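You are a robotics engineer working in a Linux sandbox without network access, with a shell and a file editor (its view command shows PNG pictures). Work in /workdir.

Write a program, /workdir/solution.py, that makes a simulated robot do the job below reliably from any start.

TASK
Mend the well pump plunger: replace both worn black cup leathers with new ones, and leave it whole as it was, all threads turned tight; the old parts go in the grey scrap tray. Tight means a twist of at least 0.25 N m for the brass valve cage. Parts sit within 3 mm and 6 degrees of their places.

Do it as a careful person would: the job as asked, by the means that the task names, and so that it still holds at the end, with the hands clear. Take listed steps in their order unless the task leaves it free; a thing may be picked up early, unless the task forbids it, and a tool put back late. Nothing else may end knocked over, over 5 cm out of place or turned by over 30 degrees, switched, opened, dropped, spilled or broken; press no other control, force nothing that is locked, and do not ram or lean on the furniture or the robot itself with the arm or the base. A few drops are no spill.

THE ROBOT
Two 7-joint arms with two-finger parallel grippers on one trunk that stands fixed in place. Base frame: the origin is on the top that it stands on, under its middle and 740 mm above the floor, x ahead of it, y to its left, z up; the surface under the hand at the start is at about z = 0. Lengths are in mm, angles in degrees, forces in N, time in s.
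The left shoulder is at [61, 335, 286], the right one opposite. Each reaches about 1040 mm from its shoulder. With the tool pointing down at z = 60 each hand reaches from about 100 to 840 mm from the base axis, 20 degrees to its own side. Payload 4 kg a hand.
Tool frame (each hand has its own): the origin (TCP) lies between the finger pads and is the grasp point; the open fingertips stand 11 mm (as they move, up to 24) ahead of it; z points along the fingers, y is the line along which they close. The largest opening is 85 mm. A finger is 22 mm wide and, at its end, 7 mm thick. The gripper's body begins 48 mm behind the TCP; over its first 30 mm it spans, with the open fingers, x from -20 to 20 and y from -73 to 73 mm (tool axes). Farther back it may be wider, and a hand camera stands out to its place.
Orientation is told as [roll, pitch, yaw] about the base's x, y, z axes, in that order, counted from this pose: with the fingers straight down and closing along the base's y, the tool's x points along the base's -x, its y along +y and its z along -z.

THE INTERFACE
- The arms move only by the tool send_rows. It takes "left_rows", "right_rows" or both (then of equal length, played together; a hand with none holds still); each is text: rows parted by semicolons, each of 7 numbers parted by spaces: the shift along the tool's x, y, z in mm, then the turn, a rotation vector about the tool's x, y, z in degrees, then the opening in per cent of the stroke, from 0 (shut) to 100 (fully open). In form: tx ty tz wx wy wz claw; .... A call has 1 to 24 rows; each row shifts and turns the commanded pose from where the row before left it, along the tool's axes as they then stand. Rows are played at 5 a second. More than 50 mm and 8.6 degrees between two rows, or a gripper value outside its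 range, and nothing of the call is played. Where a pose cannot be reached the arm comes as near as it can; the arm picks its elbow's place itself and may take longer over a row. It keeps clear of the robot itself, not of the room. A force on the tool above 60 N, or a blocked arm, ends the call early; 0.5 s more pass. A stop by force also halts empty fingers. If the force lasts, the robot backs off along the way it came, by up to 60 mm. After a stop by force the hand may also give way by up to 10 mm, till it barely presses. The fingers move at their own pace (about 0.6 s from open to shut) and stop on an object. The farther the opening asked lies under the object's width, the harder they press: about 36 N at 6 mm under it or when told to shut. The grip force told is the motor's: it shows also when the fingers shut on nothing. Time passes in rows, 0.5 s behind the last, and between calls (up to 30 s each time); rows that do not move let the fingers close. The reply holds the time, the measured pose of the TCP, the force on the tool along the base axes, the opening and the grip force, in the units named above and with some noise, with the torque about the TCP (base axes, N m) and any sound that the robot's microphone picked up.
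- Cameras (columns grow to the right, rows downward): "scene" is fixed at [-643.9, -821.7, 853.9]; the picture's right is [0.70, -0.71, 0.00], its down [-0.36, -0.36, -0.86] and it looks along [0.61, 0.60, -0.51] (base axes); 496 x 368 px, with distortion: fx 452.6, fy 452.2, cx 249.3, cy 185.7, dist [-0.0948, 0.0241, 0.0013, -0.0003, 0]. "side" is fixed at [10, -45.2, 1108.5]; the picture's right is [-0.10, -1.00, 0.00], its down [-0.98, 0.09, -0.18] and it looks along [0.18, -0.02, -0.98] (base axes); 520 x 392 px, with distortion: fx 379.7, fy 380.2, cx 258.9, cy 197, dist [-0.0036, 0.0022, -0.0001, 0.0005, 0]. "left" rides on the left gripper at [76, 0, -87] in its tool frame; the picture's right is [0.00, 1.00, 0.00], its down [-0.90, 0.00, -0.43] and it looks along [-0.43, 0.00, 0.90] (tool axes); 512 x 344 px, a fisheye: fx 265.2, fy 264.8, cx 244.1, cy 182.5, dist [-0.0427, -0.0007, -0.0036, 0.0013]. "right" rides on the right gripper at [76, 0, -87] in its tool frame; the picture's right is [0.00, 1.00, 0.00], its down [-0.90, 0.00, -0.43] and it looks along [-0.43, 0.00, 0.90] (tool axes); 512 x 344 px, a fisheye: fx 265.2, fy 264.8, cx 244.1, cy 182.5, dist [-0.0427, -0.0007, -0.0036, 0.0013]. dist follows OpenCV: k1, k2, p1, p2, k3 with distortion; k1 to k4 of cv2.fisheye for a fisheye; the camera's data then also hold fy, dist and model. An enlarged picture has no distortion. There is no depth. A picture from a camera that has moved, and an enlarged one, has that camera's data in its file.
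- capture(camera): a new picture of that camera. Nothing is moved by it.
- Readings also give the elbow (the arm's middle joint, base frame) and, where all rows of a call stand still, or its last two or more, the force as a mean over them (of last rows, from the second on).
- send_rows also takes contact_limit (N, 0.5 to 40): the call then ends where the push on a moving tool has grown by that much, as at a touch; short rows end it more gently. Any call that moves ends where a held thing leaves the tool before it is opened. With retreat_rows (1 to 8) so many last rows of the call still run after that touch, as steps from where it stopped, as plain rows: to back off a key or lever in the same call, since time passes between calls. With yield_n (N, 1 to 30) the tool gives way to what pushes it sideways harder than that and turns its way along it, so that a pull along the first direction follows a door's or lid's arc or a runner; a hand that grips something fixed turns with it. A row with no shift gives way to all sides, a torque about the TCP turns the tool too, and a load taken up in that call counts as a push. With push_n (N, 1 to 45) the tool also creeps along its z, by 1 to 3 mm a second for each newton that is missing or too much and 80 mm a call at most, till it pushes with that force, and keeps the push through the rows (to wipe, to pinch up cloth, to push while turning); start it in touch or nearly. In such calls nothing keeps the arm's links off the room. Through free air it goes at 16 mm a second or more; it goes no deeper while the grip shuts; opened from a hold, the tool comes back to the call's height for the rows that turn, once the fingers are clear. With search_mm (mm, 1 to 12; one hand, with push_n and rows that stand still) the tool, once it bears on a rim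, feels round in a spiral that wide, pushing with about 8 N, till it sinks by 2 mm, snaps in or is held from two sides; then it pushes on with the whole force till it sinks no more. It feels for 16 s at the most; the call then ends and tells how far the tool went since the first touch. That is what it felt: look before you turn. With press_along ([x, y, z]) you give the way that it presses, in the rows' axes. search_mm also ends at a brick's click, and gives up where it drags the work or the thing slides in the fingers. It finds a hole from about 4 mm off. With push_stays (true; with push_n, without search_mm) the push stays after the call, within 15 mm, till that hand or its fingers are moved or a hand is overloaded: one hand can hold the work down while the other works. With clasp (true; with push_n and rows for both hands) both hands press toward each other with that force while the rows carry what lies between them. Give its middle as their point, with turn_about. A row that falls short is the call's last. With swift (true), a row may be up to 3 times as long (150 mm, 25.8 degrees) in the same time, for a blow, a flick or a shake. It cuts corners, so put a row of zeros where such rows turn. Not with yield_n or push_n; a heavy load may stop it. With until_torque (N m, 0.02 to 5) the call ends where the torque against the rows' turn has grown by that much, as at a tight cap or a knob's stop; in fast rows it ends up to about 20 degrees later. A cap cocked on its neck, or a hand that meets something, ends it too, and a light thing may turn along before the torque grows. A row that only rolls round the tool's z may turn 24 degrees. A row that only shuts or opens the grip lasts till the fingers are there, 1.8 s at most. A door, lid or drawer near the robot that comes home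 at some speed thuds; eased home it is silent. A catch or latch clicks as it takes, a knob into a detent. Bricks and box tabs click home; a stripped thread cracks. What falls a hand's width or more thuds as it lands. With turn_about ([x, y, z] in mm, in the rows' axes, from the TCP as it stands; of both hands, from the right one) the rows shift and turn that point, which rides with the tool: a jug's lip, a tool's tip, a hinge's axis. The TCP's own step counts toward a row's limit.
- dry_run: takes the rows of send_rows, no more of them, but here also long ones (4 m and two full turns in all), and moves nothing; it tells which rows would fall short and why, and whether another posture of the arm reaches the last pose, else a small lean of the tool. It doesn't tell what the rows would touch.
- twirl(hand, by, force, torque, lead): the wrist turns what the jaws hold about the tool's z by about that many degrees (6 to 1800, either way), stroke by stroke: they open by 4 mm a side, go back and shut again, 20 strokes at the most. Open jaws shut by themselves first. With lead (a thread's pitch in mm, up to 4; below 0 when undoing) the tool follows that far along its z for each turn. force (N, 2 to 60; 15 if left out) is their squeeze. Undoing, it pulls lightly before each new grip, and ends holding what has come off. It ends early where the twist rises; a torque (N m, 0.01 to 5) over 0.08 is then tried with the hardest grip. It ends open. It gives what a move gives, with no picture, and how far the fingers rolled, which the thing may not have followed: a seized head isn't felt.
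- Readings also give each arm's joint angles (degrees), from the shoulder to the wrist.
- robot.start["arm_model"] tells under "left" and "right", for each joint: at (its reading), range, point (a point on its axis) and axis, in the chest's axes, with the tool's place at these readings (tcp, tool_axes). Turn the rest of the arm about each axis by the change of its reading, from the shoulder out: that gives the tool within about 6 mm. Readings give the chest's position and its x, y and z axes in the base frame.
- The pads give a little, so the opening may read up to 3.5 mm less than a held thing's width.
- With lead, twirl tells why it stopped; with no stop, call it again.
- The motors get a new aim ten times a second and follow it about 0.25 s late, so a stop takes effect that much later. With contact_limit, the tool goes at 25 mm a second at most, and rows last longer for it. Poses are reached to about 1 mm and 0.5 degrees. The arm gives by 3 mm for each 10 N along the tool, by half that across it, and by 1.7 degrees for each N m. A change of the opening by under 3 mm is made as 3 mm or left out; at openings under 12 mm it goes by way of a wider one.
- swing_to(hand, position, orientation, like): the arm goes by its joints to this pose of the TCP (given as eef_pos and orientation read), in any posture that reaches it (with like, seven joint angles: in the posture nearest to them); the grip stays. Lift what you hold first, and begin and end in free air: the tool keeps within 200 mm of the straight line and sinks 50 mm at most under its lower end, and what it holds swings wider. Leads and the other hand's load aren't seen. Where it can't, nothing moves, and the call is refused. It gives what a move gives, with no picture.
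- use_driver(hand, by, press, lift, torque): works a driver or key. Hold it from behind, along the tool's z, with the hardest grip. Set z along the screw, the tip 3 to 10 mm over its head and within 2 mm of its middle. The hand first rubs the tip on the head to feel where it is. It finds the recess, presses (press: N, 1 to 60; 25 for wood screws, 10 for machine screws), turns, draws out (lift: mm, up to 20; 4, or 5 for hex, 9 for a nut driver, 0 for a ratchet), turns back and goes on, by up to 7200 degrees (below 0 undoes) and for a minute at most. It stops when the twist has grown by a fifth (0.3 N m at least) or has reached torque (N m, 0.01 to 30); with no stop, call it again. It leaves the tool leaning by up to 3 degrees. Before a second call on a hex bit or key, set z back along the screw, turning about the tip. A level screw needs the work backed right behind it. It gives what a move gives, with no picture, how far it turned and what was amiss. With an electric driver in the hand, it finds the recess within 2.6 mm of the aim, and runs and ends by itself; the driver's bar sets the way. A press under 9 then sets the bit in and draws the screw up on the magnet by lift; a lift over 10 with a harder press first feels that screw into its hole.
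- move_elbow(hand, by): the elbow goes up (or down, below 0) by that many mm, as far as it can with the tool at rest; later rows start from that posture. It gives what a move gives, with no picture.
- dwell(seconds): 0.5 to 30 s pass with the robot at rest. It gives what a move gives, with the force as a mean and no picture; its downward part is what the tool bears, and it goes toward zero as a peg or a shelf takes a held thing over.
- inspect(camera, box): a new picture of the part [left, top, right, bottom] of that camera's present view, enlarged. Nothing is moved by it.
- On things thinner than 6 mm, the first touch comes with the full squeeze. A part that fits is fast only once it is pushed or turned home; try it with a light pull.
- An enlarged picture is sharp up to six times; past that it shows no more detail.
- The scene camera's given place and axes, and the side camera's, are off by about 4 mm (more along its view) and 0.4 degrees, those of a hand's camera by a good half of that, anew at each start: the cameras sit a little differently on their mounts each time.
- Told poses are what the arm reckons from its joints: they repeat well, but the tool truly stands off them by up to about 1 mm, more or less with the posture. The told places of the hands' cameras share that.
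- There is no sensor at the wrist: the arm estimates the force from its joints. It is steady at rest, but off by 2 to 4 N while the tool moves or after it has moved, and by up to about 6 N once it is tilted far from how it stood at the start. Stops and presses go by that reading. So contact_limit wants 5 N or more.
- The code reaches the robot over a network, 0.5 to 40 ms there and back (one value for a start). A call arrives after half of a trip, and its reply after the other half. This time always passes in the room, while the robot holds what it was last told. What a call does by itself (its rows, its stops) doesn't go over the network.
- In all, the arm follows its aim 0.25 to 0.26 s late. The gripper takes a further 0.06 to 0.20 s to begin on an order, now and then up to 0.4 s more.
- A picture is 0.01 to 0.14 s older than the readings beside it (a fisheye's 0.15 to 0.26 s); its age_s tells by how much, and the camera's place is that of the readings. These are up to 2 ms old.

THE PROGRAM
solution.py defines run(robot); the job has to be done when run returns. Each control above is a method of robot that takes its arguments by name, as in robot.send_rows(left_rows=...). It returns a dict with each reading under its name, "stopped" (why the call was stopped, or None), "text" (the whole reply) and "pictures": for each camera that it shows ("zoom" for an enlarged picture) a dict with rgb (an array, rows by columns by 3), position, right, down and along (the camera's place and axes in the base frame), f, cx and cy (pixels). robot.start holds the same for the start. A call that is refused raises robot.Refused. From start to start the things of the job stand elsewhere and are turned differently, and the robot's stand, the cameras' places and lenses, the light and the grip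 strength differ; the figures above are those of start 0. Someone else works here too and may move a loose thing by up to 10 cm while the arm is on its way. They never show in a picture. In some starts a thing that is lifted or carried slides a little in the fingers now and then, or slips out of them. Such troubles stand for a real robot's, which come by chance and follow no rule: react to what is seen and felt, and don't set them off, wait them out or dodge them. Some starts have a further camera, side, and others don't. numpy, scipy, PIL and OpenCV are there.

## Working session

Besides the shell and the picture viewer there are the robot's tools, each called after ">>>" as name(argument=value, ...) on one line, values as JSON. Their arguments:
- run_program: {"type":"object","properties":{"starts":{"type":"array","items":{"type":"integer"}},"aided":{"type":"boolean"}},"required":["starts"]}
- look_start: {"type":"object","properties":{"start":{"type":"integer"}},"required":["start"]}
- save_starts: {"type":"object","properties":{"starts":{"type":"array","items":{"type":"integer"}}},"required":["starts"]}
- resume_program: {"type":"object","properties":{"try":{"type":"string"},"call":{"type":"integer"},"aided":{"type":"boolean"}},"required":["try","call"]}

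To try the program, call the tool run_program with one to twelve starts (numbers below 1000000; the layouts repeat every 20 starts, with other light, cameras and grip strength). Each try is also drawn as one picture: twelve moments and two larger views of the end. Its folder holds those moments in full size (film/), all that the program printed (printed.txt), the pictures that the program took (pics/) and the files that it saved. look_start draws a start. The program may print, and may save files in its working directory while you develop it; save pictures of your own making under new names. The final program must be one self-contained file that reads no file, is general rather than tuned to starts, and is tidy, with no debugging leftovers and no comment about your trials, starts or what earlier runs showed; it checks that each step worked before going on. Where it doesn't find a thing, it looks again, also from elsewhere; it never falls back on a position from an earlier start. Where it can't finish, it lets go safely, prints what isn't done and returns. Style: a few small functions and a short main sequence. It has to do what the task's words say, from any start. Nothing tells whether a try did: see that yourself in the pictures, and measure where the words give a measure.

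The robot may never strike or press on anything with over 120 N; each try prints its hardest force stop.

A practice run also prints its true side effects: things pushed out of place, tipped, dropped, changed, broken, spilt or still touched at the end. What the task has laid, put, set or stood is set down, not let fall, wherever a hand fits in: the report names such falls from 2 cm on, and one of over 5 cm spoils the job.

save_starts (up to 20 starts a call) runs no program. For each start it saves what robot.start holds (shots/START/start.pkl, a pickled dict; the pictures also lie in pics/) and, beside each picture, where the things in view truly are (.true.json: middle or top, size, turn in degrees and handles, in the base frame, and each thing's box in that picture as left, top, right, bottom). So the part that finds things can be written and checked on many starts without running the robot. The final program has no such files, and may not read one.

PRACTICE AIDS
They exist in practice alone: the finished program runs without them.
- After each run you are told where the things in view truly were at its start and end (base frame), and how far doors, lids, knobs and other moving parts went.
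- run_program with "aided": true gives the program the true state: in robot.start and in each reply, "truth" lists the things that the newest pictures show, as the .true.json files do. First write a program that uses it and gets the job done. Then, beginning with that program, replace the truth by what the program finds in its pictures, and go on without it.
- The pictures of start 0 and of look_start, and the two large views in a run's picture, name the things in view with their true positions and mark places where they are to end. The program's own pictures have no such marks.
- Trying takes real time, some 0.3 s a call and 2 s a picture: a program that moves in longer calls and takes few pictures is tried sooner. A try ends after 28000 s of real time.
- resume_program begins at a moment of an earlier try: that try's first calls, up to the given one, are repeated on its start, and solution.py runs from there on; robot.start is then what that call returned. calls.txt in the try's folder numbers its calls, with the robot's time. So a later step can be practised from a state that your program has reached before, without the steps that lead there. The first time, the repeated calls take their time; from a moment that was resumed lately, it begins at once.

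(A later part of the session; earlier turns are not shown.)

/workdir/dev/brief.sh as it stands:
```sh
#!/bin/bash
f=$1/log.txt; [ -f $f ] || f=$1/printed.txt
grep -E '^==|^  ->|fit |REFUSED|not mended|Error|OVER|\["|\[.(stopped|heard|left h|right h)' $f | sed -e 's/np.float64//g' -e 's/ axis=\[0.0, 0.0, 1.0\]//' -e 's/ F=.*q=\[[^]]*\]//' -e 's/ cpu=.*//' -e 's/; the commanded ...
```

```bash
cd /workdir && sed -n 1,380p dev/main.py
```

```text
"""Mend the well pump plunger: take it apart, scrap both worn cup leathers and rebuild it with new ones.

Lengths are in mm and angles in degrees. A thing's pose is the middle of its top and its axes.
"""
from collections import namedtuple
from contextlib import suppress

import cv2
import numpy as np
from scipy.spatial.transform import Rotation

UP, EYE, DOWN = np.array([0., 0, 1]), np.eye(3), np.diag([-1., 1, -1])
UPPER_ARM, FOREARM, WRIST = 420.8, 314.3, 309.5
LOWER_CUP, SPACER_TOP, UPPER_CUP, PIN, CAGE_TIGHT, CAGE_LOOSE = 65, 76, 93, 106, 138, 147  # heights on the stem
PITCH = 1.8
TWIST = 0.6  # N m: well over the least that is tight, as the arm only estimates it
HOVER, CARRY, TRAVEL = 80, 116, 200  # the tool over its grasp, a held part's foot, the empty tool


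class Unfinished(Exception):
    """A step of the job could not be done."""


# ---------------------------------------------------------------- geometry

def wrap(angle, span=360):
    return (angle + span / 2) % span - span / 2


def turn(axes, angles):
    return Rotation.from_euler(axes, angles, degrees=True).as_matrix()


def attitude(yaw, lean=0):
    """Tool axes with the fingers down, leaning about the line along which they close."""
    return turn('z', yaw) @ DOWN @ turn('y', lean)


def yaw_of(R):
    return np.degrees(np.arctan2(-R[0, 1], R[1, 1]))


def apart(a, b):
    """Distance as seen from above."""
    return np.linalg.norm(np.asarray(a)[..., :2] - np.asarray(b)[..., :2], axis=-1)


def grid(spans, steps):
    """All points within the spans to both sides of zero."""
    lines = [s * np.arange(-(w // s), w // s + 1) for w, s in np.broadcast(spans, steps)]
    return np.stack(np.meshgrid(*lines), -1).reshape(-1, len(lines))


def outline(corners, each):
    """Points along a closed line, and the same points moved 1 mm along it."""
    corners = np.array(corners, float)
    sides = np.roll(corners, -1, 0) - corners
    points = (corners[:, None] + (np.arange(each)[:, None] + .5) / each * sides[:, None]).reshape(-1, 3)
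    return np.stack([points, points + np.repeat(sides / np.linalg.norm(sides, axis=1)[:, None], each, 0)])


def ring(radius, z, sides=40, each=1):
    angles, reach = np.arange(sides) * 2 * np.pi / sides, radius / np.cos(np.pi / sides)
    return outline(np.c_[reach * np.cos(angles), reach * np.sin(angles), np.full(sides, z)], each)


def frame(x, y, z):
    return outline([(-x, -y, z), (x, -y, z), (x, y, z), (-x, y, z)], 16)


def join(*outlines):
    return np.concatenate(outlines, 1)


# ---------------------------------------------------------------- the things

# edges: what a camera sees of it; skin: where its colour lies within tints; body: what is in a hand's way;
# period: the turn after which it looks the same; least: the edge score that counts as seeing it;
# width and pinch: how wide it is, and how far under its top, where the fingertips hold it; rough: how true its edges are.
Kind = namedtuple('Kind', 'name edges skin tints body tall period least width pinch rough', defaults=(0, 0, .1))
NEW = Kind('new leather', join(ring(25.4, 0), ring(23.85, 0), ring(11.6, -13)), ring(19, -10, 12),
           ((.07, .2, -2), (.6, 1, .4)), ring(25, 0, 20), 17, 0, .4, 50.8, 15)
OLD = Kind('worn leather', join(ring(25.2, -2), ring(11.2, -15)), ring(19, -10, 12),
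           ((-.14, -.14, -4), (.2, .3, -.7)), ring(25, 0, 20), 17, 0, .36, 50.8, 15, .75)
SPACER = Kind('spacer', join(ring(20.4, 0), ring(12.7, 0), ring(11.5, -1), ring(20.4, -24, 20)), ring(16.5, 0, 12),
              ((.15, .2, -1.6), (.6, .7, .4)), ring(20, 0, 16), 24, 0, .38, 40.7, 8)
CAGE = Kind('valve cage', join(ring(13, 0, 6, 8), ring(5.4, 0, 24), ring(20.5, -40)), ring(9.5, 0, 12),
            ((-.35, .17, -2), (.6, 2.5, 2)), ring(20, 0, 16), 58, 60, .38, 26, 15)
TRAY = Kind('scrap tray', frame(59.5, 84.5, 0), ring(54, -15, 16), ((-.4, -.16, -1.6), (-.1, -.01, .4)),
            frame(60, 85, 2), 33, 180, .36, rough=.75)
VISE = Kind('vise', frame(45, 70, 0), ring(38, 10, 12), ((-.6, -.6, -2.5), (-.1, -.08, .4)),
            join(frame(45, 70, 2), frame(35, 50, 26), ring(12, PIN - 8, 8)), 8, 180, .6)
WOOD = (-.07, -.12, -1.2), (.2, .25, .8)
ROBOT = np.vstack([join(ring(50, 60), frame(85, 30, 115), ring(30, 600, 20))[0]]
                  + [join(ring(55, 200), ring(65, 400))[0] + (60, y, 0) for y in (330, -330)])

# The tool's lean while the part is upright, and the part's top in the tool's frame.
Hold = namedtuple('Hold', 'lean offset')


class Thing:
    def __init__(self, kind, top=None, axes=EYE, seat=None):
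        self.kind, self.top, self.axes, self.seat, self.lost = kind, top, axes, seat, top is None


def planned_hold(kind, lean):
    depth = kind.pinch - 8.8 * abs(np.sin(np.radians(lean)))
    return Hold(lean, 21 * UP + depth * attitude(0, lean)[2])


def tool_pose(top, axes, yaw, hold):
    R = axes @ attitude(yaw, hold.lean)
    return top - R @ hold.offset, R


def clearance(p, R, opening, columns):
    """Least gap between the hand, taken as balls, and columns (x, y, height) that stand on the table."""
    half, tip = opening / 2, np.interp(opening, [26, 48, 60, 85], [23.7, 21.3, 19, 11])
    balls = [(0, 0, -75, 36), (0, 0, -120, 46), (0, 0, -180, 48), (0, 0, -240, 50), (0, 0, -310, 62), (78, 0, -92, 26)]
    for s in 1, -1:
        balls += [(6, s * (half + 3), tip - 5, 6), (-6, s * (half + 3), tip - 5, 6), (0, s * (half + 5), 0, 11),
                  (0, s * (half + 14), -25, 17), (0, s * (half + 10), -55, 22), (55, s * 25, -175, 32)]
    balls = np.array(balls)
    gaps = (p + balls[:, :3] @ R.T)[:, None] - columns
    gaps[..., 2] = np.maximum(gaps[..., 2], 0)
    return (np.linalg.norm(gaps, axis=2) - balls[:, 3:]).min(initial=99)


# ---------------------------------------------------------------- seeing

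class Picture:
    """A hand camera's picture, in which things are found by their colour and by fitting their edges."""

    def __init__(self, data, shift=0, table_tint=0):
        self.data, self.rgb = data, data['rgb'].astype('f4')
        self.position = data['position'] + shift
        self.axes = np.array([data['right'], data['down'], data['along']])
        red, green, blue = cv2.split(np.log(cv2.GaussianBlur(self.rgb, (0, 0), 1.2) + 2))
        self.tints = np.dstack([red - green, green - blue, green]) - table_tint

    def project(self, points):
        lens = self.data
        x, y, z = np.moveaxis((points - self.position) @ self.axes.T, -1, 0)
        if lens.get('model') == 'fisheye':
            off_axis = np.hypot(x, y) + 1e-9
            angle = np.arctan2(off_axis, z)
            z = off_axis / (angle * np.polyval([*lens['dist'][::-1], 1], angle ** 2))
        return lens['cx'] + lens['f'] * x / z, lens['cy'] + lens.get('fy', lens['f']) * y / z

    def sample(self, image, u, v):
        return cv2.remap(image, u.astype('f4'), v.astype('f4'), cv2.INTER_LINEAR)

    def edge_field(self, blur):
        """At each pixel the edge's direction, as a doubled angle, weighed by its local contrast."""
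        blur = max(blur, .7)
        gy, gx = np.gradient(cv2.GaussianBlur(np.sqrt(self.rgb), (0, 0), blur), axis=(0, 1))
        xx, yy, xy = (gx * gx).sum(2), (gy * gy).sum(2), (gx * gy).sum(2)
        norm = cv2.GaussianBlur(xx + yy, (0, 0), 2 * blur) + 6 * np.median(xx + yy) + 1e-6
        return np.dstack([yy - xx, -2 * xy]) / np.sqrt(norm * (xx + yy + norm))[..., None]

    def scores(self, field, edges, tops):
        """How well the picture's edges run along the given ones, with these moved to each of the tops."""
        result = []
        for chunk in np.array_split(tops, len(tops) // 3000 + 1):
            u, v = self.project(chunk[None, :, None] + edges[:, None])
            way = (u[1] - u[0] + 1j * (v[1] - v[0])) ** 2
            seen = self.sample(field, u[0], v[0])
            result.append(((seen[..., 0] * way.real + seen[..., 1] * way.imag) / (abs(way) + 1e-12)).mean(1))
        return np.concatenate(result)

    def coloured(self, tints, skin, tops):
        """Whether the skin, moved to each of the tops, shows mainly these tints."""
        mask = cv2.inRange(self.tints, *tints)
        return np.concatenate([self.sample(mask, *self.project(chunk[:, None] + skin[0])).mean(1) > 110
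                               for chunk in np.array_split(tops, len(tops) // 30000 + 1)])

    def fit(self, thing, shifts, turns, step=1.5, finest=0, along=EYE):
        """Best score and pose within the shifts and turns of a thing's pose, searched from coarse to fine."""
        edges, top, axes = thing.kind.edges, thing.top, thing.axes
        spans, size = np.array([*shifts, *turns], float), np.ptp(edges[0], axis=0).max() / 2
        while True:
            field = self.edge_field(step / 2 * self.data['f'] / np.linalg.norm(top - self.position))
            steps = step * np.repeat([1, 57 / size], 3)
            tops = top + grid(spans[:3], steps[:3]) @ along.T
            turned = Rotation.from_rotvec(grid(spans[3:], steps[3:]) @ along.T, degrees=True).as_matrix() @ axes
            table = np.array([self.scores(field, edges @ R.T, tops) for R in turned])
            i, j = np.unravel_index(table.argmax(), table.shape)
            top, axes = tops[j], turned[i]
            if step <= max(finest, thing.kind.rough):
                return table.max(), Thing(thing.kind, top, axes)
            spans, step = np.minimum(spans, 1.6 * steps), step / 2

    def guesses(self, kind, taken, far):
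        """The likeliest poses of a thing on the table, other than in line with the places already taken.

        Beyond far, wood must show round it, as the leaflet there has pictures of the parts.
        """
        step = 2.5 if kind.width else 5
        tops = grid((400, 600, 0), step) + (250, 0, kind.tall)
        tops = tops[self.coloured(kind.tints, kind.skin, tops)]
        if len(tops):
            around = ring(np.ptp(kind.edges[0, :, 1]) / 2 + 18, -kind.tall, 16)
            tops = tops[(tops[:, 0] < far) | self.coloured(WOOD, around, tops)]
        for place in taken:
            ray = place - self.position
            tops = tops[apart(tops, place + ray * (kind.tall - place[2]) / ray[2]) > 35]
        if not len(tops):
            return []
        field = self.edge_field(step / 2 * self.data['f'] / self.position[2])
        turned = [turn('z', yaw) for yaw in np.arange(0, kind.period or 1, 6)]
        table = np.array([self.scores(field, kind.edges @ R.T, tops) for R in turned])
        best, fits = table.max(0), []
        while best.max() > kind.least / 2 and len(fits) < 4:
            i = best.argmax()
            guess = Thing(kind, tops[i], turned[table[:, i].argmax()])
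            fits.append(self.fit(guess, (step, step, 0), (0, 0, 6 if kind.period else 0), step / 2, .7))
            best[apart(tops, tops[i]) < 40] = 0
        return [guess for score, guess in sorted(fits, key=lambda fit: -fit[0]) if score > kind.least * .7]


# ---------------------------------------------------------------- moving

class Hand:
    """One arm with its gripper and camera. p and R are the tool's measured place and axes."""

    def __init__(self, robot, name):
        self.robot, self.name = robot, name
        self.side = 1 if name == 'left' else -1
        self.shoulder = np.array(robot.start['arm_model'][name]['point'][1]) + robot.start['chest position']
        self.read(robot.start)
        self.aimed, self.claw, self.slack = self.R, 85, 0
        camera = robot.capture(camera=name)['pictures'][name]
        self.mount = Picture({**camera, 'position': self.R.T @ (camera['position'] - self.p),
                              **{axis: self.R.T @ camera[axis] for axis in ('right', 'down', 'along')}})
        self.mount_error, self.table_tint, self.stem = np.zeros(3), None, None

    def read(self, reply):
        self.p = np.array(reply[self.name + '_eef_pos'], float)
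        self.R = turn('xyz', reply[self.name + '_orientation']) @ DOWN
        self.opening, self.twist = reply[self.name + '_opening'], reply[self.name + '_moment'][2]
        return not reply['stopped']

    def rest(self):
        self.read(self.robot.dwell(seconds=.5))

    def azimuth(self, p, R):
        x, y, _ = p - WRIST * R[:, 2] - self.shoulder
        return np.degrees(np.arctan2(y, x))

    def wrist_angle(self, p, R):
        return wrap(180 + self.side * (self.azimuth(p, R) - yaw_of(R)))

    def yaw_for(self, p, wrist_angle):
        return self.azimuth(p, DOWN) + self.side * (180 - wrist_angle)

    def span(self, p, R):
        return np.linalg.norm(p - WRIST * R[:, 2] - self.shoulder, axis=-1)

    def reaches(self, p, R):
        spans = self.span(np.array([p, (*p[:2], max(p[2], TRAVEL))]), R)
        return 255 < spans.min() and spans.max() < 715 and -110 < self.wrist_angle(p, R) < 135

    def spin_to(self, p, R):
        """The change of yaw on the way to a pose, the way round that the wrist can take."""
        spin = wrap(yaw_of(R) - yaw_of(self.R))
        free = (wrap(self.azimuth(p, R) - self.azimuth(self.p, self.R))
                - self.side * (self.wrist_angle(p, R) - self.wrist_angle(self.p, self.R)))
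        return spin + 360 * round((free - spin) / 360)

    def send(self, rows, **limit):
        """Play rows of shifts and turns; False if they were stopped."""
        lines = [' '.join(f'{value:.3f}' for value in (*row, self.claw / .85)) for row in rows]
        return all(self.read(self.robot.send_rows(**{self.name + '_rows': ';'.join(lines[i:i + 24])}, **limit))
                   for i in range(0, len(lines), 24))

    def go(self, p, R=None, step=35, **limit):
        """Move the tool straight to a pose; True if it got there."""
        R = self.aimed = self.aimed if R is None else R
        yaw, spin = yaw_of(self.R), self.spin_to(p, R)
        first = turn('z', -yaw) @ self.R
        tilt = Rotation.from_matrix(turn('z', -yaw_of(R)) @ R @ first.T).as_rotvec(degrees=True)
        count = int(max(np.linalg.norm(p - self.p) / step, np.linalg.norm([spin, *tilt]) / 8)) + 1
        path = [turn('z', yaw + k * spin) @ Rotation.from_rotvec(k * tilt, degrees=True).as_matrix() @ first
                for k in np.linspace(0, 1, count + 1)]
        rows = [(*a.T @ (p - self.p) / count, *Rotation.from_matrix(a.T @ b).as_rotvec(degrees=True))
                for a, b in zip(path, path[1:])]
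        return self.send(rows, **limit) and np.linalg.norm(p - self.p) < 4

    def rise(self, z, **limit):
        return self.p[2] > z - 3 or self.go(np.array([*self.p[:2], z]), **limit)

    def lower(self, p, R, force=8):
        """Come down to a pose in short stages, each correcting the last, and stop at a touch."""
        heights = np.linspace(self.p[2], p[2], int(abs(self.p[2] - p[2]) / 16) + 2)[1:]
        return all(self.go(np.array([*p[:2], z]), R, step=4, contact_limit=force) for z in heights)

    def roll(self, angle, lead=0, step=24, **limit):
        count = int(abs(angle) / step) + 1
        done = self.send([(0, 0, lead * angle / 360 / count, 0, 0, angle / count)] * count, **limit)
        self.aimed = attitude(yaw_of(self.R))
        return done

    def grip(self, opening):
        self.claw = opening
        self.send([np.zeros(6)])

    def holds(self):
        return self.opening > self.claw + 3

    def swing(self, p, R):
        """Go by the joints to a pose high over the table, with the elbow up."""
        reach, span = p - WRIST * R[:, 2] - self.shoulder, self.span(p, R)
        elbow = np.degrees(np.arccos((span ** 2 - UPPER_ARM ** 2 - FOREARM ** 2) / (2 * UPPER_ARM * FOREARM)))
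        lift = np.degrees(np.arccos(reach[2] / span)
                          - np.arccos((UPPER_ARM ** 2 + span ** 2 - FOREARM ** 2) / (2 * UPPER_ARM * span)))
        like = [-self.side * self.azimuth(p, R), lift, 0, elbow, 0, min(115, 180 - lift - elbow), self.wrist_angle(p, R)]
        self.aimed = R
        self.read(self.robot.swing_to(hand=self.name, position=p.tolist(), like=[float(a) for a in like],
                                      orientation=Rotation.from_matrix(R @ DOWN).as_euler('xyz', degrees=True).tolist()))

    def lookout(self, y=90, lean=10):
        return np.array([270., y * self.side, 400]), attitude(90 * self.side, lean)

    def park(self):
        place = np.array([260., 420 * self.side, 500])
        self.swing(place, attitude(self.yaw_for(place, 60)))

    def view(self):
        self.rest()
        data = self.robot.capture(camera=self.name)['pictures'][self.name]
        if self.table_tint is None:
            picture, table = Picture(data), grid((140, 250, 0), 10) + (230, self.p[1], 0)
            self.table_tint = np.median(picture.sample(picture.tints, *picture.project(table[None]))[0], 0)
        return Picture(data, self.R @ self.mount_error, self.table_tint)

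    def zoom(self, point, radius):
        """An enlarged picture of what lies round a point."""
        self.rest()
        local, size = self.R.T @ (point - self.p), np.array(self.mount.rgb.shape[1::-1])
        half = radius * self.mount.data['f'] / np.linalg.norm(local - self.mount.position)
        if half > 150:
            return self.view()
        middle = np.clip(self.mount.project(local), half, size - half)
        data = self.robot.inspect(camera=self.name, box=[int(v) for v in (*middle - half, *middle + half)])
        return Picture(data['pictures']['zoom'], self.R @ self.mount_error, self.table_tint)


# ---------------------------------------------------------------- the job

class Bench:
    """What is known of the things on the table, and the steps that move them. One hand works at a time."""

    def __init__(self, robot):
        self.hands, self.hand = [Hand(robot, 'right'), Hand(robot, 'left')], None
        self.vise, self.tray = Thing(VISE), Thing(TRAY)
        self.cage, self.spacer = Thing(CAGE, seat=CAGE_LOOSE), Thing(SPACER, seat=SPACER_TOP)
        self.old = [Thing(OLD, seat=UPPER_CUP), Thing(OLD, seat=LOWER_CUP)]
        self.new = [Thing(NEW, seat=LOWER_CUP), Thing(NEW, seat=UPPER_CUP)]
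        self.things = [self.vise, self.tray, self.cage, self.spacer, *self.old, *self.new]
        self.held, self.hold, self.misses = None, None, []

    def use(self, hand):
        if hand is not self.hand:
            self.leave()
            self.hand = hand
            hand.swing(*hand.lookout())

    def leave(self):
        if self.hand:
            self.hand.rise(TRAVEL)
            self.hand.go(*self.hand.lookout())
            self.hand.park()
        self.hand = None

    def travel(self, hand, p, R):
        """Bring the empty hand to a pose over the top of all things."""
        self.use(hand)
        hand.rise(TRAVEL)
        hand.go(np.array([*p[:2], max(p[2], TRAVEL)]), R)
        return np.linalg.norm(hand.p - p) < 4 or hand.go(p, R)
```

```bash
cd /workdir && sed -n 380,800p dev/main.py
```

```text
        return np.linalg.norm(hand.p - p) < 4 or hand.go(p, R)

    def on_stem(self, top):
        return not self.vise.lost and apart(top, self.vise.top) < 15 and top[2] > LOWER_CUP - 10

    def in_tray(self, tops):
        return (abs((tops - self.tray.top) @ self.tray.axes)[..., :2] < (60, 85)).all(-1)

    def look(self, thing, reach=12):
        """Measure a thing anew where it is believed to be; False if it isn't there."""
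        kind, hand = thing.kind, self.hand
        shifts = (reach, reach, 0)
        if kind.width and self.on_stem(thing.top):
            thing.top, shifts = np.array([*hand.stem, thing.top[2]]), (1, 1, 9)
        picture = hand.zoom(thing.top - kind.tall / 2 * UP, np.linalg.norm(kind.edges[0], axis=1).max() + reach + 5)
        score, seen = picture.fit(thing, shifts, (0, 0, 30 if kind.period else 0), max(1.5, reach / 20))
        thing.lost = score < kind.least
        if not thing.lost:
            thing.top, thing.axes = seen.top, seen.axes
        return not thing.lost

    def lookouts(self, thing):
        """Poses to search from: over the thing's last place, then all over the table."""
        hand = self.hand
        if thing.top is not None:
            above = self.best_pose(hand, np.array([*thing.top[:2], 300]), Hold(0, np.zeros(3)), 85)
            if above:
                yield hand, *above
        for y, lean in (90, 10), (280, 10), (-30, 35):
            for other in [hand] if hand.holds() else sorted(self.hands, key=lambda h: h is not hand):
                yield other, *other.lookout(y, lean)

    def sightings(self, thing):
        """Where a thing may be: on the stem if it was lost near it, or wherever a lookout shows its like."""
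        near_stem = thing.seat and thing.top is not None and apart(thing.top, self.vise.top) < 60
        taken = [t.top for t in self.things if not t.lost and t.kind.width]
        if not self.vise.lost:
            taken.append(self.vise.top + LOWER_CUP * UP)
        for hand, p, R in self.lookouts(thing):
            if not hand.holds():
                hand.claw = 85
            self.travel(hand, p, R)
            if near_stem:
                yield Thing(thing.kind, np.array([*hand.stem, thing.seat]))
            yield from hand.view().guesses(thing.kind, taken, self.far_side())

    def find(self, thing):
        """Search for a thing. The vise is told from its picture on the leaflet by the cage that stands over it."""
        for guess in self.sightings(thing):
            if self.look(Thing(CAGE, np.array([*guess.top[:2], CAGE_TIGHT])) if thing is self.vise else guess):
                thing.top, thing.axes, thing.lost = guess.top, guess.axes, False
                return
        raise Unfinished(f'the {thing.kind.name} was not found')

    def calibrate(self):
        """See the cage from three sides, which gives the stem's axis and the error of the camera's given place."""
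        hand, rows, seen = self.hand, [], []
        above = np.array([*self.vise.top[:2], TRAVEL])
        for wrist_angle in -50, 130, 40, -5, 85:
            self.travel(hand, above, attitude(hand.yaw_for(above, wrist_angle)))
            guess = Thing(CAGE, np.array([*above[:2], CAGE_TIGHT]))
            picture = hand.zoom(guess.top - 8 * UP, 36)
            score, cage = picture.fit(guess, (12, 12, 9), (0, 0, 30))
            if score > CAGE.least:
                rows.append(np.c_[EYE[:, :2], -hand.R])
                seen.append((cage.top, cage.top - picture.position))
            if len(seen) == 3:
                break
        else:
            raise Unfinished('the valve cage was not seen on the plunger')
        height = np.mean([top[2] for top, _ in seen])
        tops = [top + ray * (height - top[2]) / ray[2] - CAGE_TIGHT * UP for top, ray in seen]
        solved = np.linalg.lstsq(np.vstack(rows), np.concatenate(tops), rcond=None)[0]
        hand.stem, hand.mount_error = solved[:2], solved[2:]
        self.vise.top[:2] = hand.stem

    def survey(self):
        for hand in self.hands:
            hand.rise(380)
            hand.park()
        for hand, sought in zip(self.hands, ([self.vise, self.tray], self.new)):
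            self.use(hand)
            for thing in sought:
                self.find(thing)
            self.use(hand)
            self.calibrate()
            for part in self.cage, self.spacer, *self.old:
                part.top, part.lost = np.array([*hand.stem, CAGE_TIGHT if part is self.cage else part.seat]), False

    def far_side(self):
        return 0 if self.vise.lost else self.vise.top[0] + 150

    def obstacles(self, near=None):
        """Columns for the robot, the known things and the far side of the table, where the leaflet stands."""
        far = max(self.far_side(), 0 if near is None else near[0] + 45)
        slope = np.array([(far + z / 2.75, y, z + 20) for z in range(0, 260, 25) for y in range(-600, 601, 20)])
        columns = np.vstack([ROBOT, slope, *[t.top + t.kind.body[0] @ t.axes.T for t in self.things if not t.lost]])
        return columns if near is None else columns[abs(apart(columns, near) - 165) < 137]

    def poses(self, hand, top, hold, opening, axes=EYE, yaws=range(0, 360, 15)):
        """Cost and yaw of each way for a hand to stand at a part's top."""
        columns = self.obstacles(top)
        for yaw in yaws:
            p, R = tool_pose(top, axes, yaw, hold)
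            if hand.reaches(p, R):
                gap = clearance(p, R, opening, columns)
                if gap > -8:
                    yield 3 * max(5 - gap, 0) - min(gap, 25) + .04 * abs(hand.wrist_angle(p, R) - 40), yaw

    def best_pose(self, hand, top, hold, opening):
        options = list(self.poses(hand, top, hold, opening))
        return tool_pose(top, EYE, min(options)[1], hold) if options else None

    def table_places(self, hand, part):
        """Free spots near the vise, best first."""
        spots = grid((210, 255, 0), 15) + (*self.vise.top[:2], part.kind.tall)
        columns = self.obstacles()
        room = np.array([(apart(columns, spot) - .35 * np.minimum(columns[:, 2], 140)).min() for spot in spots])
        cost = .05 * apart(spots, self.vise.top) - np.minimum(room, 60) + 99 * (spots[:, 0] > self.vise.top[0] + 100)
        for other in self.hands:
            cost += (99 if other is hand else 10) * (abs(other.span(spots, DOWN) - 475) > 185)
        cost += 99 * self.in_tray(spots)
        places = []
        for _ in range(3):
            places.append(spots[cost.argmin()])
            cost += 99 * (apart(spots, places[-1]) < 60)
        return places

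    def tray_places(self, hand, part):
        """Spots on the tray's floor, first those that the other worn leather leaves free."""
        floor = np.array([*self.tray.top[:2], 4 + part.kind.tall])
        spots = [floor + self.tray.axes @ (x, y, 0) for x in (0, 15, -15) for y in (36, -36, 50, -50, 0)]
        others = [t.top for t in self.old if t is not part and not t.lost]
        return sorted(spots, key=lambda spot: any(apart(spot, other) < 62 for other in others))[:6]

    def stem_places(self, hand, part):
        """The seat on the stem, then points round it to try where a part catches on the stem's end."""
        shifts = [(0, 0), (0, 0)] + [turn('z', 137 * k)[:2, 0] * (.8 + .15 * k) for k in range(8)]
        return [np.array([*hand.stem + shift, part.seat]) for shift in shifts]

    def grasp(self, part, places):
        """The hand, yaw and hold with most room at the part, among those that can also set it down."""
        options, opening = [], part.kind.width + 14
        for hand in self.hands:
            goals = places(hand, part)[:2]
            for lean in 0, 15, -15, 30, -30:
                hold = planned_hold(part.kind, lean)
                fits = any(self.best_pose(hand, goal, hold, opening - 6) for goal in goals)
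                extra = .4 * abs(lean) + 4 * (hand is not self.hand) + 40 * (not fits)
                for cost, yaw in self.poses(hand, part.top, hold, opening, part.axes, range(0, 360, part.kind.period or 15)):
                    failed = sum(h is hand and abs(wrap(y - yaw)) < 40 for h, y in self.misses)
                    options.append((cost + extra + 20 * failed, hand, yaw, hold))
        if not options:
            raise Unfinished(f'the {part.kind.name} lies out of reach')
        return min(options, key=lambda option: option[0])[1:]

    def still_there(self, part):
        believed = part.top
        return self.look(part) and apart(believed, part.top) < 10

    def take(self, part, places):
        """Look at a part on the way down to it, grip it and lift it; False if it has to be tried again."""
        hand, yaw, self.hold = self.grasp(part, places)
        p, R = tool_pose(part.top, part.axes, yaw, self.hold)
        hand.claw, on_stem = part.kind.width + 14, self.on_stem(part.top)
        there = self.travel(hand, p + HOVER * UP, R)
        if there and not self.still_there(part):
            return False
        if there and on_stem and part is self.cage:
            self.unscrew()
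        elif there and hand.go(tool_pose(part.top, part.axes, yaw, self.hold)[0] + 28 * UP, R):
            if not (on_stem or self.still_there(part)):
                return False
            if hand.lower(*tool_pose(part.top, part.axes, yaw, self.hold)):
                hand.grip(part.kind.width - 9)
        guard = dict(step=5, contact_limit=20) if on_stem else dict(step=20)
        if hand.holds() and hand.rise(hand.p[2] + CARRY - part.top[2] + part.kind.tall, **guard):
            self.held, part.lost = part, True
            return True
        part.lost = hand.claw < part.kind.width and not hand.holds()
        self.misses.append((hand, yaw))
        hand.grip(part.kind.width + 14)
        return False

    def held_pose(self, part):
        hand = self.hand
        part.top, part.axes = hand.p + hand.R @ self.hold.offset, hand.R @ attitude(0, self.hold.lean).T

    def look_in_hand(self, part):
        """Measure how far a held part has slid and tilted between the fingers."""
        hand = self.hand
        picture = hand.zoom(hand.p + hand.R @ self.hold.offset, 45)
        self.held_pose(part)
        part.top = part.top + 8 * UP
        score, seen = picture.fit(part, (9, 1.6, 18), (0, 30, 0), 1, along=hand.R)
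        if score > part.kind.least * .8:
            axis = hand.R.T @ seen.axes[:, 2]
            self.hold = Hold(np.degrees(np.arctan2(axis[0], -axis[2])), hand.R.T @ (seen.top - hand.p))

    def carry(self, part, top):
        """Bring a held part upright over a place; gives the tool's pose for setting it down there."""
        hand = self.hand
        pose = self.best_pose(hand, top, self.hold, part.kind.width + 8)
        if pose:
            p, R = pose
            high = p[2] + CARRY + part.kind.tall - top[2]
            if hand.rise(high) and hand.holds() and hand.go(np.array([*p[:2], high]), R, step=25):
                return pose

    def set_down(self, part, top, yaw):
        """Lower a held part by feel; True if it came to rest at the place.

        Where it has slid up between the fingers, these may touch down just before it.
        """
        hand = self.hand
        self.look_in_hand(part)
        p, R = tool_pose(top, EYE, yaw, self.hold)
        highest = max(p[2], tool_pose(top, EYE, yaw, planned_hold(part.kind, self.hold.lean))[0][2]) + 3.5
        free = PIN + 4 + part.kind.tall - top[2] if self.on_stem(top) else 45
        if hand.holds() and hand.go(p + free * UP, R, step=25):
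            hand.lower(p - 10 * UP, R, force=6)
            if hand.holds() and hand.p[2] > highest and self.on_stem(top):
                hand.send([np.zeros(6)] * 3, push_n=10, search_mm=3, press_along=(-hand.R[2]).tolist())
        return hand.holds() and hand.p[2] < highest and apart(hand.p, p) < 7

    def put(self, part, places):
        """Set a held part down at one of the places, or else on the table; True if it is seen at its place."""
        hand, scrap = self.hand, places == self.tray_places
        if scrap and self.carry(part, places(hand, part)[0]) and not self.look(self.tray, reach=110):
            self.find(self.tray)
        wanted = places(hand, part)
        for tried, top in enumerate(wanted + self.table_places(hand, part)):
            pose = hand.holds() and self.carry(part, top)
            down = pose and self.set_down(part, top, yaw_of(pose[1]))
            self.held_pose(part)
            if down:
                part.top, part.axes = np.array([*part.top[:2], top[2]]), turn('z', yaw_of(hand.R))
                hand.grip(part.kind.width + (8 if scrap else 14))
                hand.rise(hand.p[2] + HOVER)
                return self.look(part) and tried < len(wanted) and abs(part.top[2] - top[2]) < 4.5
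            if not hand.holds():
                return False
        raise Unfinished(f'no place took the {part.kind.name}')

    def move(self, part, places):
        """Bring a part to one of the places, starting again whenever a step fails."""
        self.misses = []
        for _ in range(10):
            if part.lost:
                self.find(part)
            if self.take(part, places) and self.put(part, places):
                return
        raise Unfinished(f'the {part.kind.name} did not get to its place')

    def grip_cage(self, angle):
        """Grip two flats of the cage on the stem, with the wrist wound back for a turn by the angle."""
        hand = self.hand
        hand.claw = CAGE.width + 18
        p = np.array([*hand.stem, self.cage.top[2] + 6])
        yaw = hand.yaw_for(p, 35) + angle / 2
        R = attitude(yaw + wrap(yaw_of(self.cage.axes) - yaw, 60))
        hand.roll(-hand.spin_to(p, R))
        if hand.p[2] > p[2] + 30:
            hand.go(p + 28 * UP, R)
        if hand.lower(p, R, force=10):
            hand.rest()
            hand.slack = hand.twist
            hand.grip(CAGE.width - 9)
        return hand.holds()

    def release_cage(self):
        hand = self.hand
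        hand.grip(CAGE.width + 18)
        self.cage.axes = turn('z', yaw_of(hand.R))
        if not (self.look(self.cage) or hand.rise(hand.p[2] + 40) and self.look(self.cage)):
            raise Unfinished('the valve cage was lost from sight')

    def unscrew(self):
        """Undo the cage by half turns till a light pull lifts it, and keep hold of it."""
        hand = self.hand
        for _ in range(20):
            if self.grip_cage(-180):
                hand.roll(-180, PITCH)
                z = hand.p[2]
                if self.cage.top[2] > CAGE_LOOSE - 4:
                    hand.go(hand.p + 9 * UP, step=3, contact_limit=15)
                    if hand.p[2] > z + 4.5:
                        return self.held_pose(self.cage)
            self.release_cage()
        raise Unfinished('the valve cage did not come off')

    def twist_home(self):
        """Turn on by small steps; True once the twist is felt, or is so great that it prises the jaws apart."""
        hand = self.hand
        for _ in range(10):
            hand.roll(2)
            hand.rest()
            if hand.twist - hand.slack > (TWIST if hand.opening < CAGE.width + 1 else TWIST / 3):
                return True
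        return False

    def screw_on(self):
        """Screw the cage down by half turns; True if it got tight at its proper height."""
        hand = self.hand
        for _ in range(20):
            tight = False
            if self.grip_cage(180):
                hand.go(hand.p - 1.5 * UP)
                near = self.cage.top[2] < CAGE_TIGHT + 2.5
                tight = not hand.roll(180, PITCH, step=4 if near else 8, until_torque=.3) and self.twist_home()
            self.release_cage()
            if tight:
                return abs(self.cage.top[2] - CAGE_TIGHT) < 3
        return False

    def fit_cage(self):
        for _ in range(3):
            self.move(self.cage, self.stem_places)
            if self.screw_on():
                return
        raise Unfinished('the valve cage did not screw down tight')

    def check_scrap(self):
        """See that both worn leathers still lie in the tray, and fetch any that doesn't."""
        self.find(self.tray)
        for part in self.old:
            if not self.look(part):
                self.find(part)
            if not self.in_tray(part.top):
                self.move(part, self.tray_places)

    def let_go(self):
        if self.hand and self.hand.holds():
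            with suppress(Unfinished):
                self.put(self.held, self.table_places)
            self.hand.grip(85)


def run(robot):
    bench = Bench(robot)
    try:
        bench.survey()
        bench.move(bench.cage, bench.table_places)
        bench.move(bench.old[0], bench.tray_places)
        bench.move(bench.spacer, bench.table_places)
        bench.move(bench.old[1], bench.tray_places)
        for part in bench.new[0], bench.spacer, bench.new[1]:
            bench.move(part, bench.stem_places)
        bench.fit_cage()
        bench.check_scrap()
    except (Unfinished, robot.Refused) as trouble:
        print('The plunger is not mended:', trouble)
        bench.let_go()
    with suppress(robot.Refused):
        bench.leave()
```

```bash
cd /workdir && ls runs/013_start52 runs/013_start52/film && bash dev/brief.sh runs/013_start52 200 | grep -vE 'valve cage from|screw' | head -150
```

```text
runs/013_start52:
calls.txt
film
film.png
log.txt
pics
printed.txt
solution.py

runs/013_start52/film:
00_0s.png
01_37s.png
02_62s.png
03_98s.png
04_139s.png
05_174s.png
06_244s.png
07_303s.png
08_420s.png
09_578s.png
10_644s.png
11_751s.png
== find vise
       fit vise from [310.0, 0.0, 8.0] -> [309.4, 1.2, 8.0] yaw=-0.0 score=0.90 tint=[-0.24, -0.24, -0.74]
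       fit vise from [330.0, -305.0, 8.0] -> [330.6, -303.8, 8.0] yaw=90.0 score=0.45 tint=[-0.19, -0.09, -0.46]
       fit vise from [305.0, -235.0, 8.0] -> [305.6, -233.8, 8.0] yaw=0.5 score=0.44 tint=[-0.19, -0.09, -0.23]
       fit vise from [340.0, -255.0, 8.0] -> [338.8, -256.9, 8.0] yaw=-0.0 score=0.39 tint=[-0.19, -0.1, -0.22]
  -> find found
== find scrap tray
       fit scrap tray from [320.0, -250.0, 33.0] -> [319.4, -248.1, 33.0] yaw=-0.0 score=0.82 tint=[-0.18, -0.09, -0.41]
       fit scrap tray from [320.0, -210.0, 33.0] -> [319.4, -220.6, 33.0] yaw=0.4 score=0.44 tint=[-0.18, -0.09, -0.48]
       fit scrap tray from [320.0, -290.0, 33.0] -> [319.4, -280.0, 33.0] yaw=-0.4 score=0.31 tint=[-0.19, -0.09, -0.61]
       fit scrap tray from [620.0, -230.0, 33.0] -> [613.1, -223.8, 33.0] yaw=153.5 score=0.35 tint=[-0.22, -0.18, -0.97]
       fit scrap tray from [319.4, -248.1, 33.0] -> [321.6, -250.4, 33.0] yaw=-0.0 score=0.73 tint=[-0.18, -0.09, -0.45]
  -> find found
  -> calibrate ([310.23, -0.02], [-0.08, 0.03, 2.31], [0.16, 0.06, 4.87])
== find new leather
       fit new leather from [215.0, -22.5, 17.0] -> [215.6, -22.5, 17.0] yaw=-0.0 score=0.71 tint=[0.17, 0.31, -0.42]
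       fit new leather from [370.0, 375.0, 17.0] -> [370.6, 375.0, 17.0] yaw=-0.0 score=0.56 tint=[0.21, 0.41, -0.64]
       fit new leather from [215.6, -22.5, 17.0] -> [213.4, -22.4, 17.0] yaw=-0.0 score=0.80 tint=[0.19, 0.31, -0.56]
  -> find found
== find new leather
       fit new leather from [370.0, 375.0, 17.0] -> [370.6, 375.0, 17.0] yaw=-0.0 score=0.57 tint=[0.21, 0.41, -0.73]
       fit new leather from [370.6, 375.0, 17.0] -> [369.5, 378.0, 17.0] yaw=-0.0 score=0.77 tint=[0.26, 0.52, -0.66]
  -> find found
  -> calibrate ([310.35, 0.48], [2.21, -0.25, -4.06], [0.14, 0.06, 4.96])
== move valve cage
  -> grasp ('left', 60, 0)
  -> take True
  -> look_in_hand ((-0.5), [-1.4, -0.69, 8.31])
 141 l go<lower<set_down            t=196.1 p=[310.2, 133.6, 65.6] o=[0.1, -0.8, 105.0] ["stopped in row 4 (left hand): the force on the tool changed by as much as was asked
  -> set_down True
  -> put True
  -> move done
== move worn leather
  -> grasp ('left', 90, 0)
       fit worn leather from [310.3, 0.5, 93.0] -> [310.3, 1.2, 104.2] yaw=-0.0 score=0.42 tint=[-0.05, -0.03, -1.53]
  -> take True
       fit scrap tray from [321.6, -250.4, 33.0] -> [322.3, -249.7, 33.0] yaw=-0.0 score=0.49 tint=[-0.21, -0.1, -0.59]
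       fit worn leather from [322.2, -213.7, 141.3] -> [321.9, -215.2, 125.8] yaw=59.7 axis=[0.07, 0.12, 0.99] score=0.63 tint=[-0.05, -0.03, -1.73]
  -> look_in_hand ((-7.9), [1.5, -0.5, 13.5])
 167 l go<lower<set_down            t=225.4 p=[322.3, -214.1, 39.6] o=[-0.1, -7.9, 59.7] ["stopped in row 3 (left hand): the force on the tool changed by as much as was asked
  -> set_down False
       fit worn leather from [322.3, -286.1, 140.8] -> [323.9, -284.5, 123.4] yaw=-135.0 axis=[0.18, 0.18, 0.97] score=0.57 tint=[0.06, 0.06, -1.73]
  -> look_in_hand ((6.8), [4.93, -0.5, 22.57])
 176 l go<lower<set_down            t=239.6 p=[317.8, -291.5, 44.1] o=[-0.1, 6.6, -134.9] ["stopped in row 3 (left hand): the force on the tool changed by as much as was asked
  -> set_down True
       fit worn leather from [322.7, -285.8, 21.0] -> [322.7, -285.8, 21.0] yaw=-134.9 score=0.69 tint=[-0.05, -0.02, -1.22]
  -> put True
  -> move done
== move spacer
  -> grasp ('left', 90, 0)
       fit spacer from [310.3, 0.5, 76.0] -> [310.7, 0.3, 77.2] yaw=-0.0 score=0.52 tint=[0.34, 0.46, -0.7]
  -> take True
       fit spacer from [190.4, 76.3, 147.5] -> [190.9, 76.5, 137.9] yaw=74.8 axis=[-0.01, -0.01, 1.0] score=0.62 tint=[0.29, 0.43, -0.69]
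  -> look_in_hand ((0.5), [-0.28, -0.39, 14.63])
 198 l go<lower<set_down            t=268.0 p=[189.4, 75.4, 38.4] o=[0.1, 0.3, 74.7] ["stopped in row 3 (left hand): the force on the tool changed by as much as was asked
  -> set_down True
       fit spacer from [189.8, 75.5, 24.0] -> [190.0, 75.9, 24.0] yaw=74.7 score=0.70 tint=[0.32, 0.42, -0.6]
  -> put True
  -> move done
== move worn leather
  -> grasp ('left', 15, 0)
       fit worn leather from [310.3, 0.5, 65.0] -> [310.3, 0.5, 67.2] yaw=-0.0 score=0.51 tint=[-0.08, -0.04, -1.57]
  -> take True
       fit scrap tray from [322.3, -249.7, 33.0] -> [322.3, -250.4, 33.0] yaw=-0.0 score=0.53 tint=[-0.2, -0.1, -0.64]
       fit worn leather from [322.3, -214.6, 141.1] -> [323.0, -213.3, 132.6] yaw=60.0 axis=[0.06, 0.1, 0.99] score=0.69 tint=[-0.03, -0.03, -1.67]
  -> look_in_hand ((-6.8), [-1.47, 0.01, 6.5])
 224 l go<lower<set_down            t=298.3 p=[321.9, -216.2, 30.7] o=[0.2, -7.1, 59.6] ["stopped in row 3 (left hand): the force on the tool changed by as much as was asked
  -> set_down True
       fit worn leather from [323.0, -214.2, 21.0] -> [324.5, -213.5, 21.0] yaw=59.6 score=0.60 tint=[-0.05, -0.03, -1.35]
  -> put True
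  -> move done
== move new leather
  -> grasp ('left', 15, 0)
       fit new leather from [213.4, -22.4, 17.0] -> [213.2, -24.6, 17.0] yaw=-0.0 score=0.83 tint=[0.23, 0.47, -0.79]
       fit new leather from [213.2, -24.6, 17.0] -> [213.1, -24.5, 17.0] yaw=-0.0 score=0.74 tint=[0.25, 0.51, -1.01]
  -> take True
       fit new leather from [310.2, 0.0, 141.2] -> [310.6, 0.1, 132.6] yaw=14.9 axis=[-0.01, -0.0, 1.0] score=0.57 tint=[0.23, 0.5, -0.96]
  -> look_in_hand ((0.1), [-0.34, 0.0, 6.56])
 249 l go<lower<set_down            t=327.0 p=[309.5, 0.1, 71.4] o=[0.0, 0.5, 14.7] ["stopped in row 4 (left hand): the force on the tool changed by as much as was asked
  -> set_down True
       fit new leather from [310.3, 0.5, 65.0] -> [309.8, 0.4, 65.5] yaw=14.7 score=0.64 tint=[0.21, 0.42, -0.97]
  -> put True
  -> move done
== move spacer
  -> grasp ('left', 0, 0)
       fit spacer from [190.0, 75.9, 24.0] -> [190.0, 76.0, 24.0] yaw=74.7 score=0.68 tint=[0.33, 0.44, -0.74]
       fit spacer from [190.0, 76.0, 24.0] -> [189.8, 75.7, 24.0] yaw=74.7 score=0.64 tint=[0.3, 0.42, -0.64]
  -> take True
       fit spacer from [310.7, 0.4, 148.4] -> [311.4, 1.0, 134.3] yaw=89.9 axis=[-0.01, 0.01, 1.0] score=0.60 tint=[0.29, 0.41, -0.63]
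  -> look_in_hand ((-0.4), [-0.63, -0.68, 19.06])
 274 l go<lower<set_down            t=355.1 p=[309.8, -0.1, 94.8] o=[0.1, -0.4, 90.2] ["stopped in row 4 (left hand): the force on the tool changed by as much as was asked
  -> set_down True
       fit spacer from [310.3, 0.5, 76.0] -> [310.1, 0.4, 76.9] yaw=90.2 score=0.45 tint=[0.34, 0.48, -0.78]
  -> put True
  -> move done
== move new leather
  -> grasp ('left', 150, 0)
       fit new leather from [369.5, 378.0, 17.0] -> [371.5, 380.2, 17.0] yaw=-0.0 score=0.89 tint=[0.26, 0.48, -0.67]
       fit new leather from [371.5, 380.2, 17.0] -> [371.2, 380.2, 17.0] yaw=-0.0 score=0.84 tint=[0.3, 0.59, -1.06]
  -> take True
       fit new leather from [310.4, 0.9, 141.1] -> [310.9, 1.2, 132.9] yaw=90.1 axis=[0.0, -0.0, 1.0] score=0.48 tint=[0.23, 0.51, -1.11]
  -> look_in_hand ((-0.0), [-0.26, -0.55, 6.19])
 297 l go<lower<set_down            t=384.1 p=[310.4, 0.3, 98.5] o=[0.2, 0.0, 90.0] ["stopped in row 4 (left hand): the force on the tool changed by as much as was asked
  -> set_down True
       fit new leather from [310.3, 0.5, 93.0] -> [310.4, 0.4, 93.2] yaw=90.0 score=0.76 tint=[0.24, 0.46, -1.07]
  -> put True
  -> move done
== move valve cage
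  -> grasp ('left', 0, 0)
  -> take True
  -> look_in_hand ((0.5), [-1.81, -0.4, 18.19])
 319 l go<lower<set_down            t=409.5 p=[310.2, 0.2, 163.1] o=[0.2, 0.4, 90.0] ["stopped in row 4 (left hand): the force on the tool changed by as much as was asked
  -> set_down True
  -> put True
  -> move done
  -> twist_home (False, 0.27, -0.01, 25.9)
  -> twist_home (True, 0.77, 0.02, 26.3)
== find scrap tray
       fit scrap tray from [645.0, 45.0, 33.0] -> [645.6, 44.4, 33.0] yaw=5.2 score=0.34 tint=[-0.11, -0.02, 0.15]
       fit scrap tray from [645.0, -25.0, 33.0] -> [645.6, -28.1, 33.0] yaw=81.8 score=0.28 tint=[-0.11, -0.02, 0.17]
       fit scrap tray from [620.0, -170.0, 33.0] -> [623.1, -170.0, 33.0] yaw=173.2 score=0.26 tint=[-0.11, -0.02, 0.04]
       fit scrap tray from [615.0, -75.0, 33.0] -> [615.0, -71.2, 33.0] yaw=172.7 score=0.34 tint=[-0.11, -0.02, 0.1]
       fit scrap tray from [615.0, -71.2, 33.0] -> [615.0, -66.8, 33.0] yaw=172.7 score=0.42 tint=[-0.11, -0.01, 0.15]
  -> find found
       fit worn leather from [322.7, -285.8, 21.0] -> [308.5, -300.1, 21.0] yaw=-134.9 score=0.00 tint=[0.0, 0.0, 0.0]
== find worn leather
       fit worn leather from [-20.0, 420.0, 17.0] -> [-20.6, 420.6, 17.0] yaw=-0.0 score=0.33 tint=[-0.07, -0.06, -1.44]
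       fit worn leather from [357.5, 582.5, 17.0] -> [360.0, 581.2, 17.0] yaw=-0.0 score=0.24 tint=[-0.02, -0.0, -1.42]
       fit worn leather from [205.0, 585.0, 17.0] -> [205.6, 583.8, 17.0] yaw=-0.0 score=0.23 tint=[-0.02, -0.01, -1.43]
       fit worn leather from [160.0, 582.5, 17.0] -> [160.6, 581.2, 17.0] yaw=-0.0 score=0.23 tint=[-0.02, 0.0, -1.42]
       fit worn leather from [-20.6, 420.6, 17.0] -> [-25.1, 410.1, 17.0] yaw=-0.0 score=0.12 tint=[-0.07, -0.04, -1.19]
       fit worn leather from [322.5, -285.0, 17.0] -> [321.9, -285.0, 17.0] yaw=-0.0 score=0.73 tint=[-0.05, -0.03, -1.37]
       fit worn leather from [-45.0, -430.0, 17.0] -> [-45.6, -430.0, 17.0] yaw=-0.0 score=0.28 tint=[-0.02, 0.05, -1.89]
       fit worn leather from [55.0, -277.5, 17.0] -> [57.5, -273.8, 17.0] yaw=-0.0 score=0.26 tint=[0.01, 0.01, -0.53]
       fit worn leather from [480.0, -277.5, 17.0] -> [477.5, -275.0, 17.0] yaw=-0.0 score=0.24 tint=[0.0, 0.0, -0.53]
       fit worn leather from [321.9, -285.0, 17.0] -> [324.1, -288.8, 17.0] yaw=-0.0 score=0.64 tint=[-0.01, -0.0, -1.23]
  -> find found
== move worn leather
  -> grasp ('right', 240, 0)
       fit worn leather from [324.1, -288.8, 17.0] -> [321.9, -288.8, 17.0] yaw=-0.0 score=0.74 tint=[-0.01, 0.01, -1.15]
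       fit worn leather from [321.9, -288.8, 17.0] -> [321.1, -288.8, 17.0] yaw=-0.0 score=0.63 tint=[-0.02, 0.01, -1.31]
  -> take True
       fit scrap tray from [615.0, -66.8, 33.0] -> [680.3, -19.3, 33.0] yaw=172.3 score=0.29 tint=[-0.09, 0.01, 0.01]
== find scrap tray
       fit scrap tray from [105.0, -270.0, 33.0] -> [105.6, -270.0, 33.0] yaw=14.1 score=0.29 tint=[-0.04, 0.01, -1.45]
       fit scrap tray from [140.0, -345.0, 33.0] -> [141.2, -345.0, 33.0] yaw=18.8 score=0.25 tint=[-0.07, 0.01, -1.22]
       fit scrap tray from [75.0, -300.0, 33.0] -> [77.5, -298.8, 33.0] yaw=120.0 score=0.17 tint=[-0.09, -0.07, -1.45]
       fit scrap tray from [105.6, -270.0, 33.0] -> [95.9, -271.5, 33.0] yaw=13.1 score=0.29 tint=[-0.03, 0.0, -1.59]
       fit scrap tray from [141.2, -345.0, 33.0] -> [130.0, -351.0, 33.0] yaw=19.9 score=0.27 tint=[-0.05, 0.01, -1.33]
       fit scrap tray from [620.0, -235.0, 33.0] -> [609.4, -231.9, 33.0] yaw=166.6 score=0.47 tint=[-0.21, -0.18, -0.98]
```

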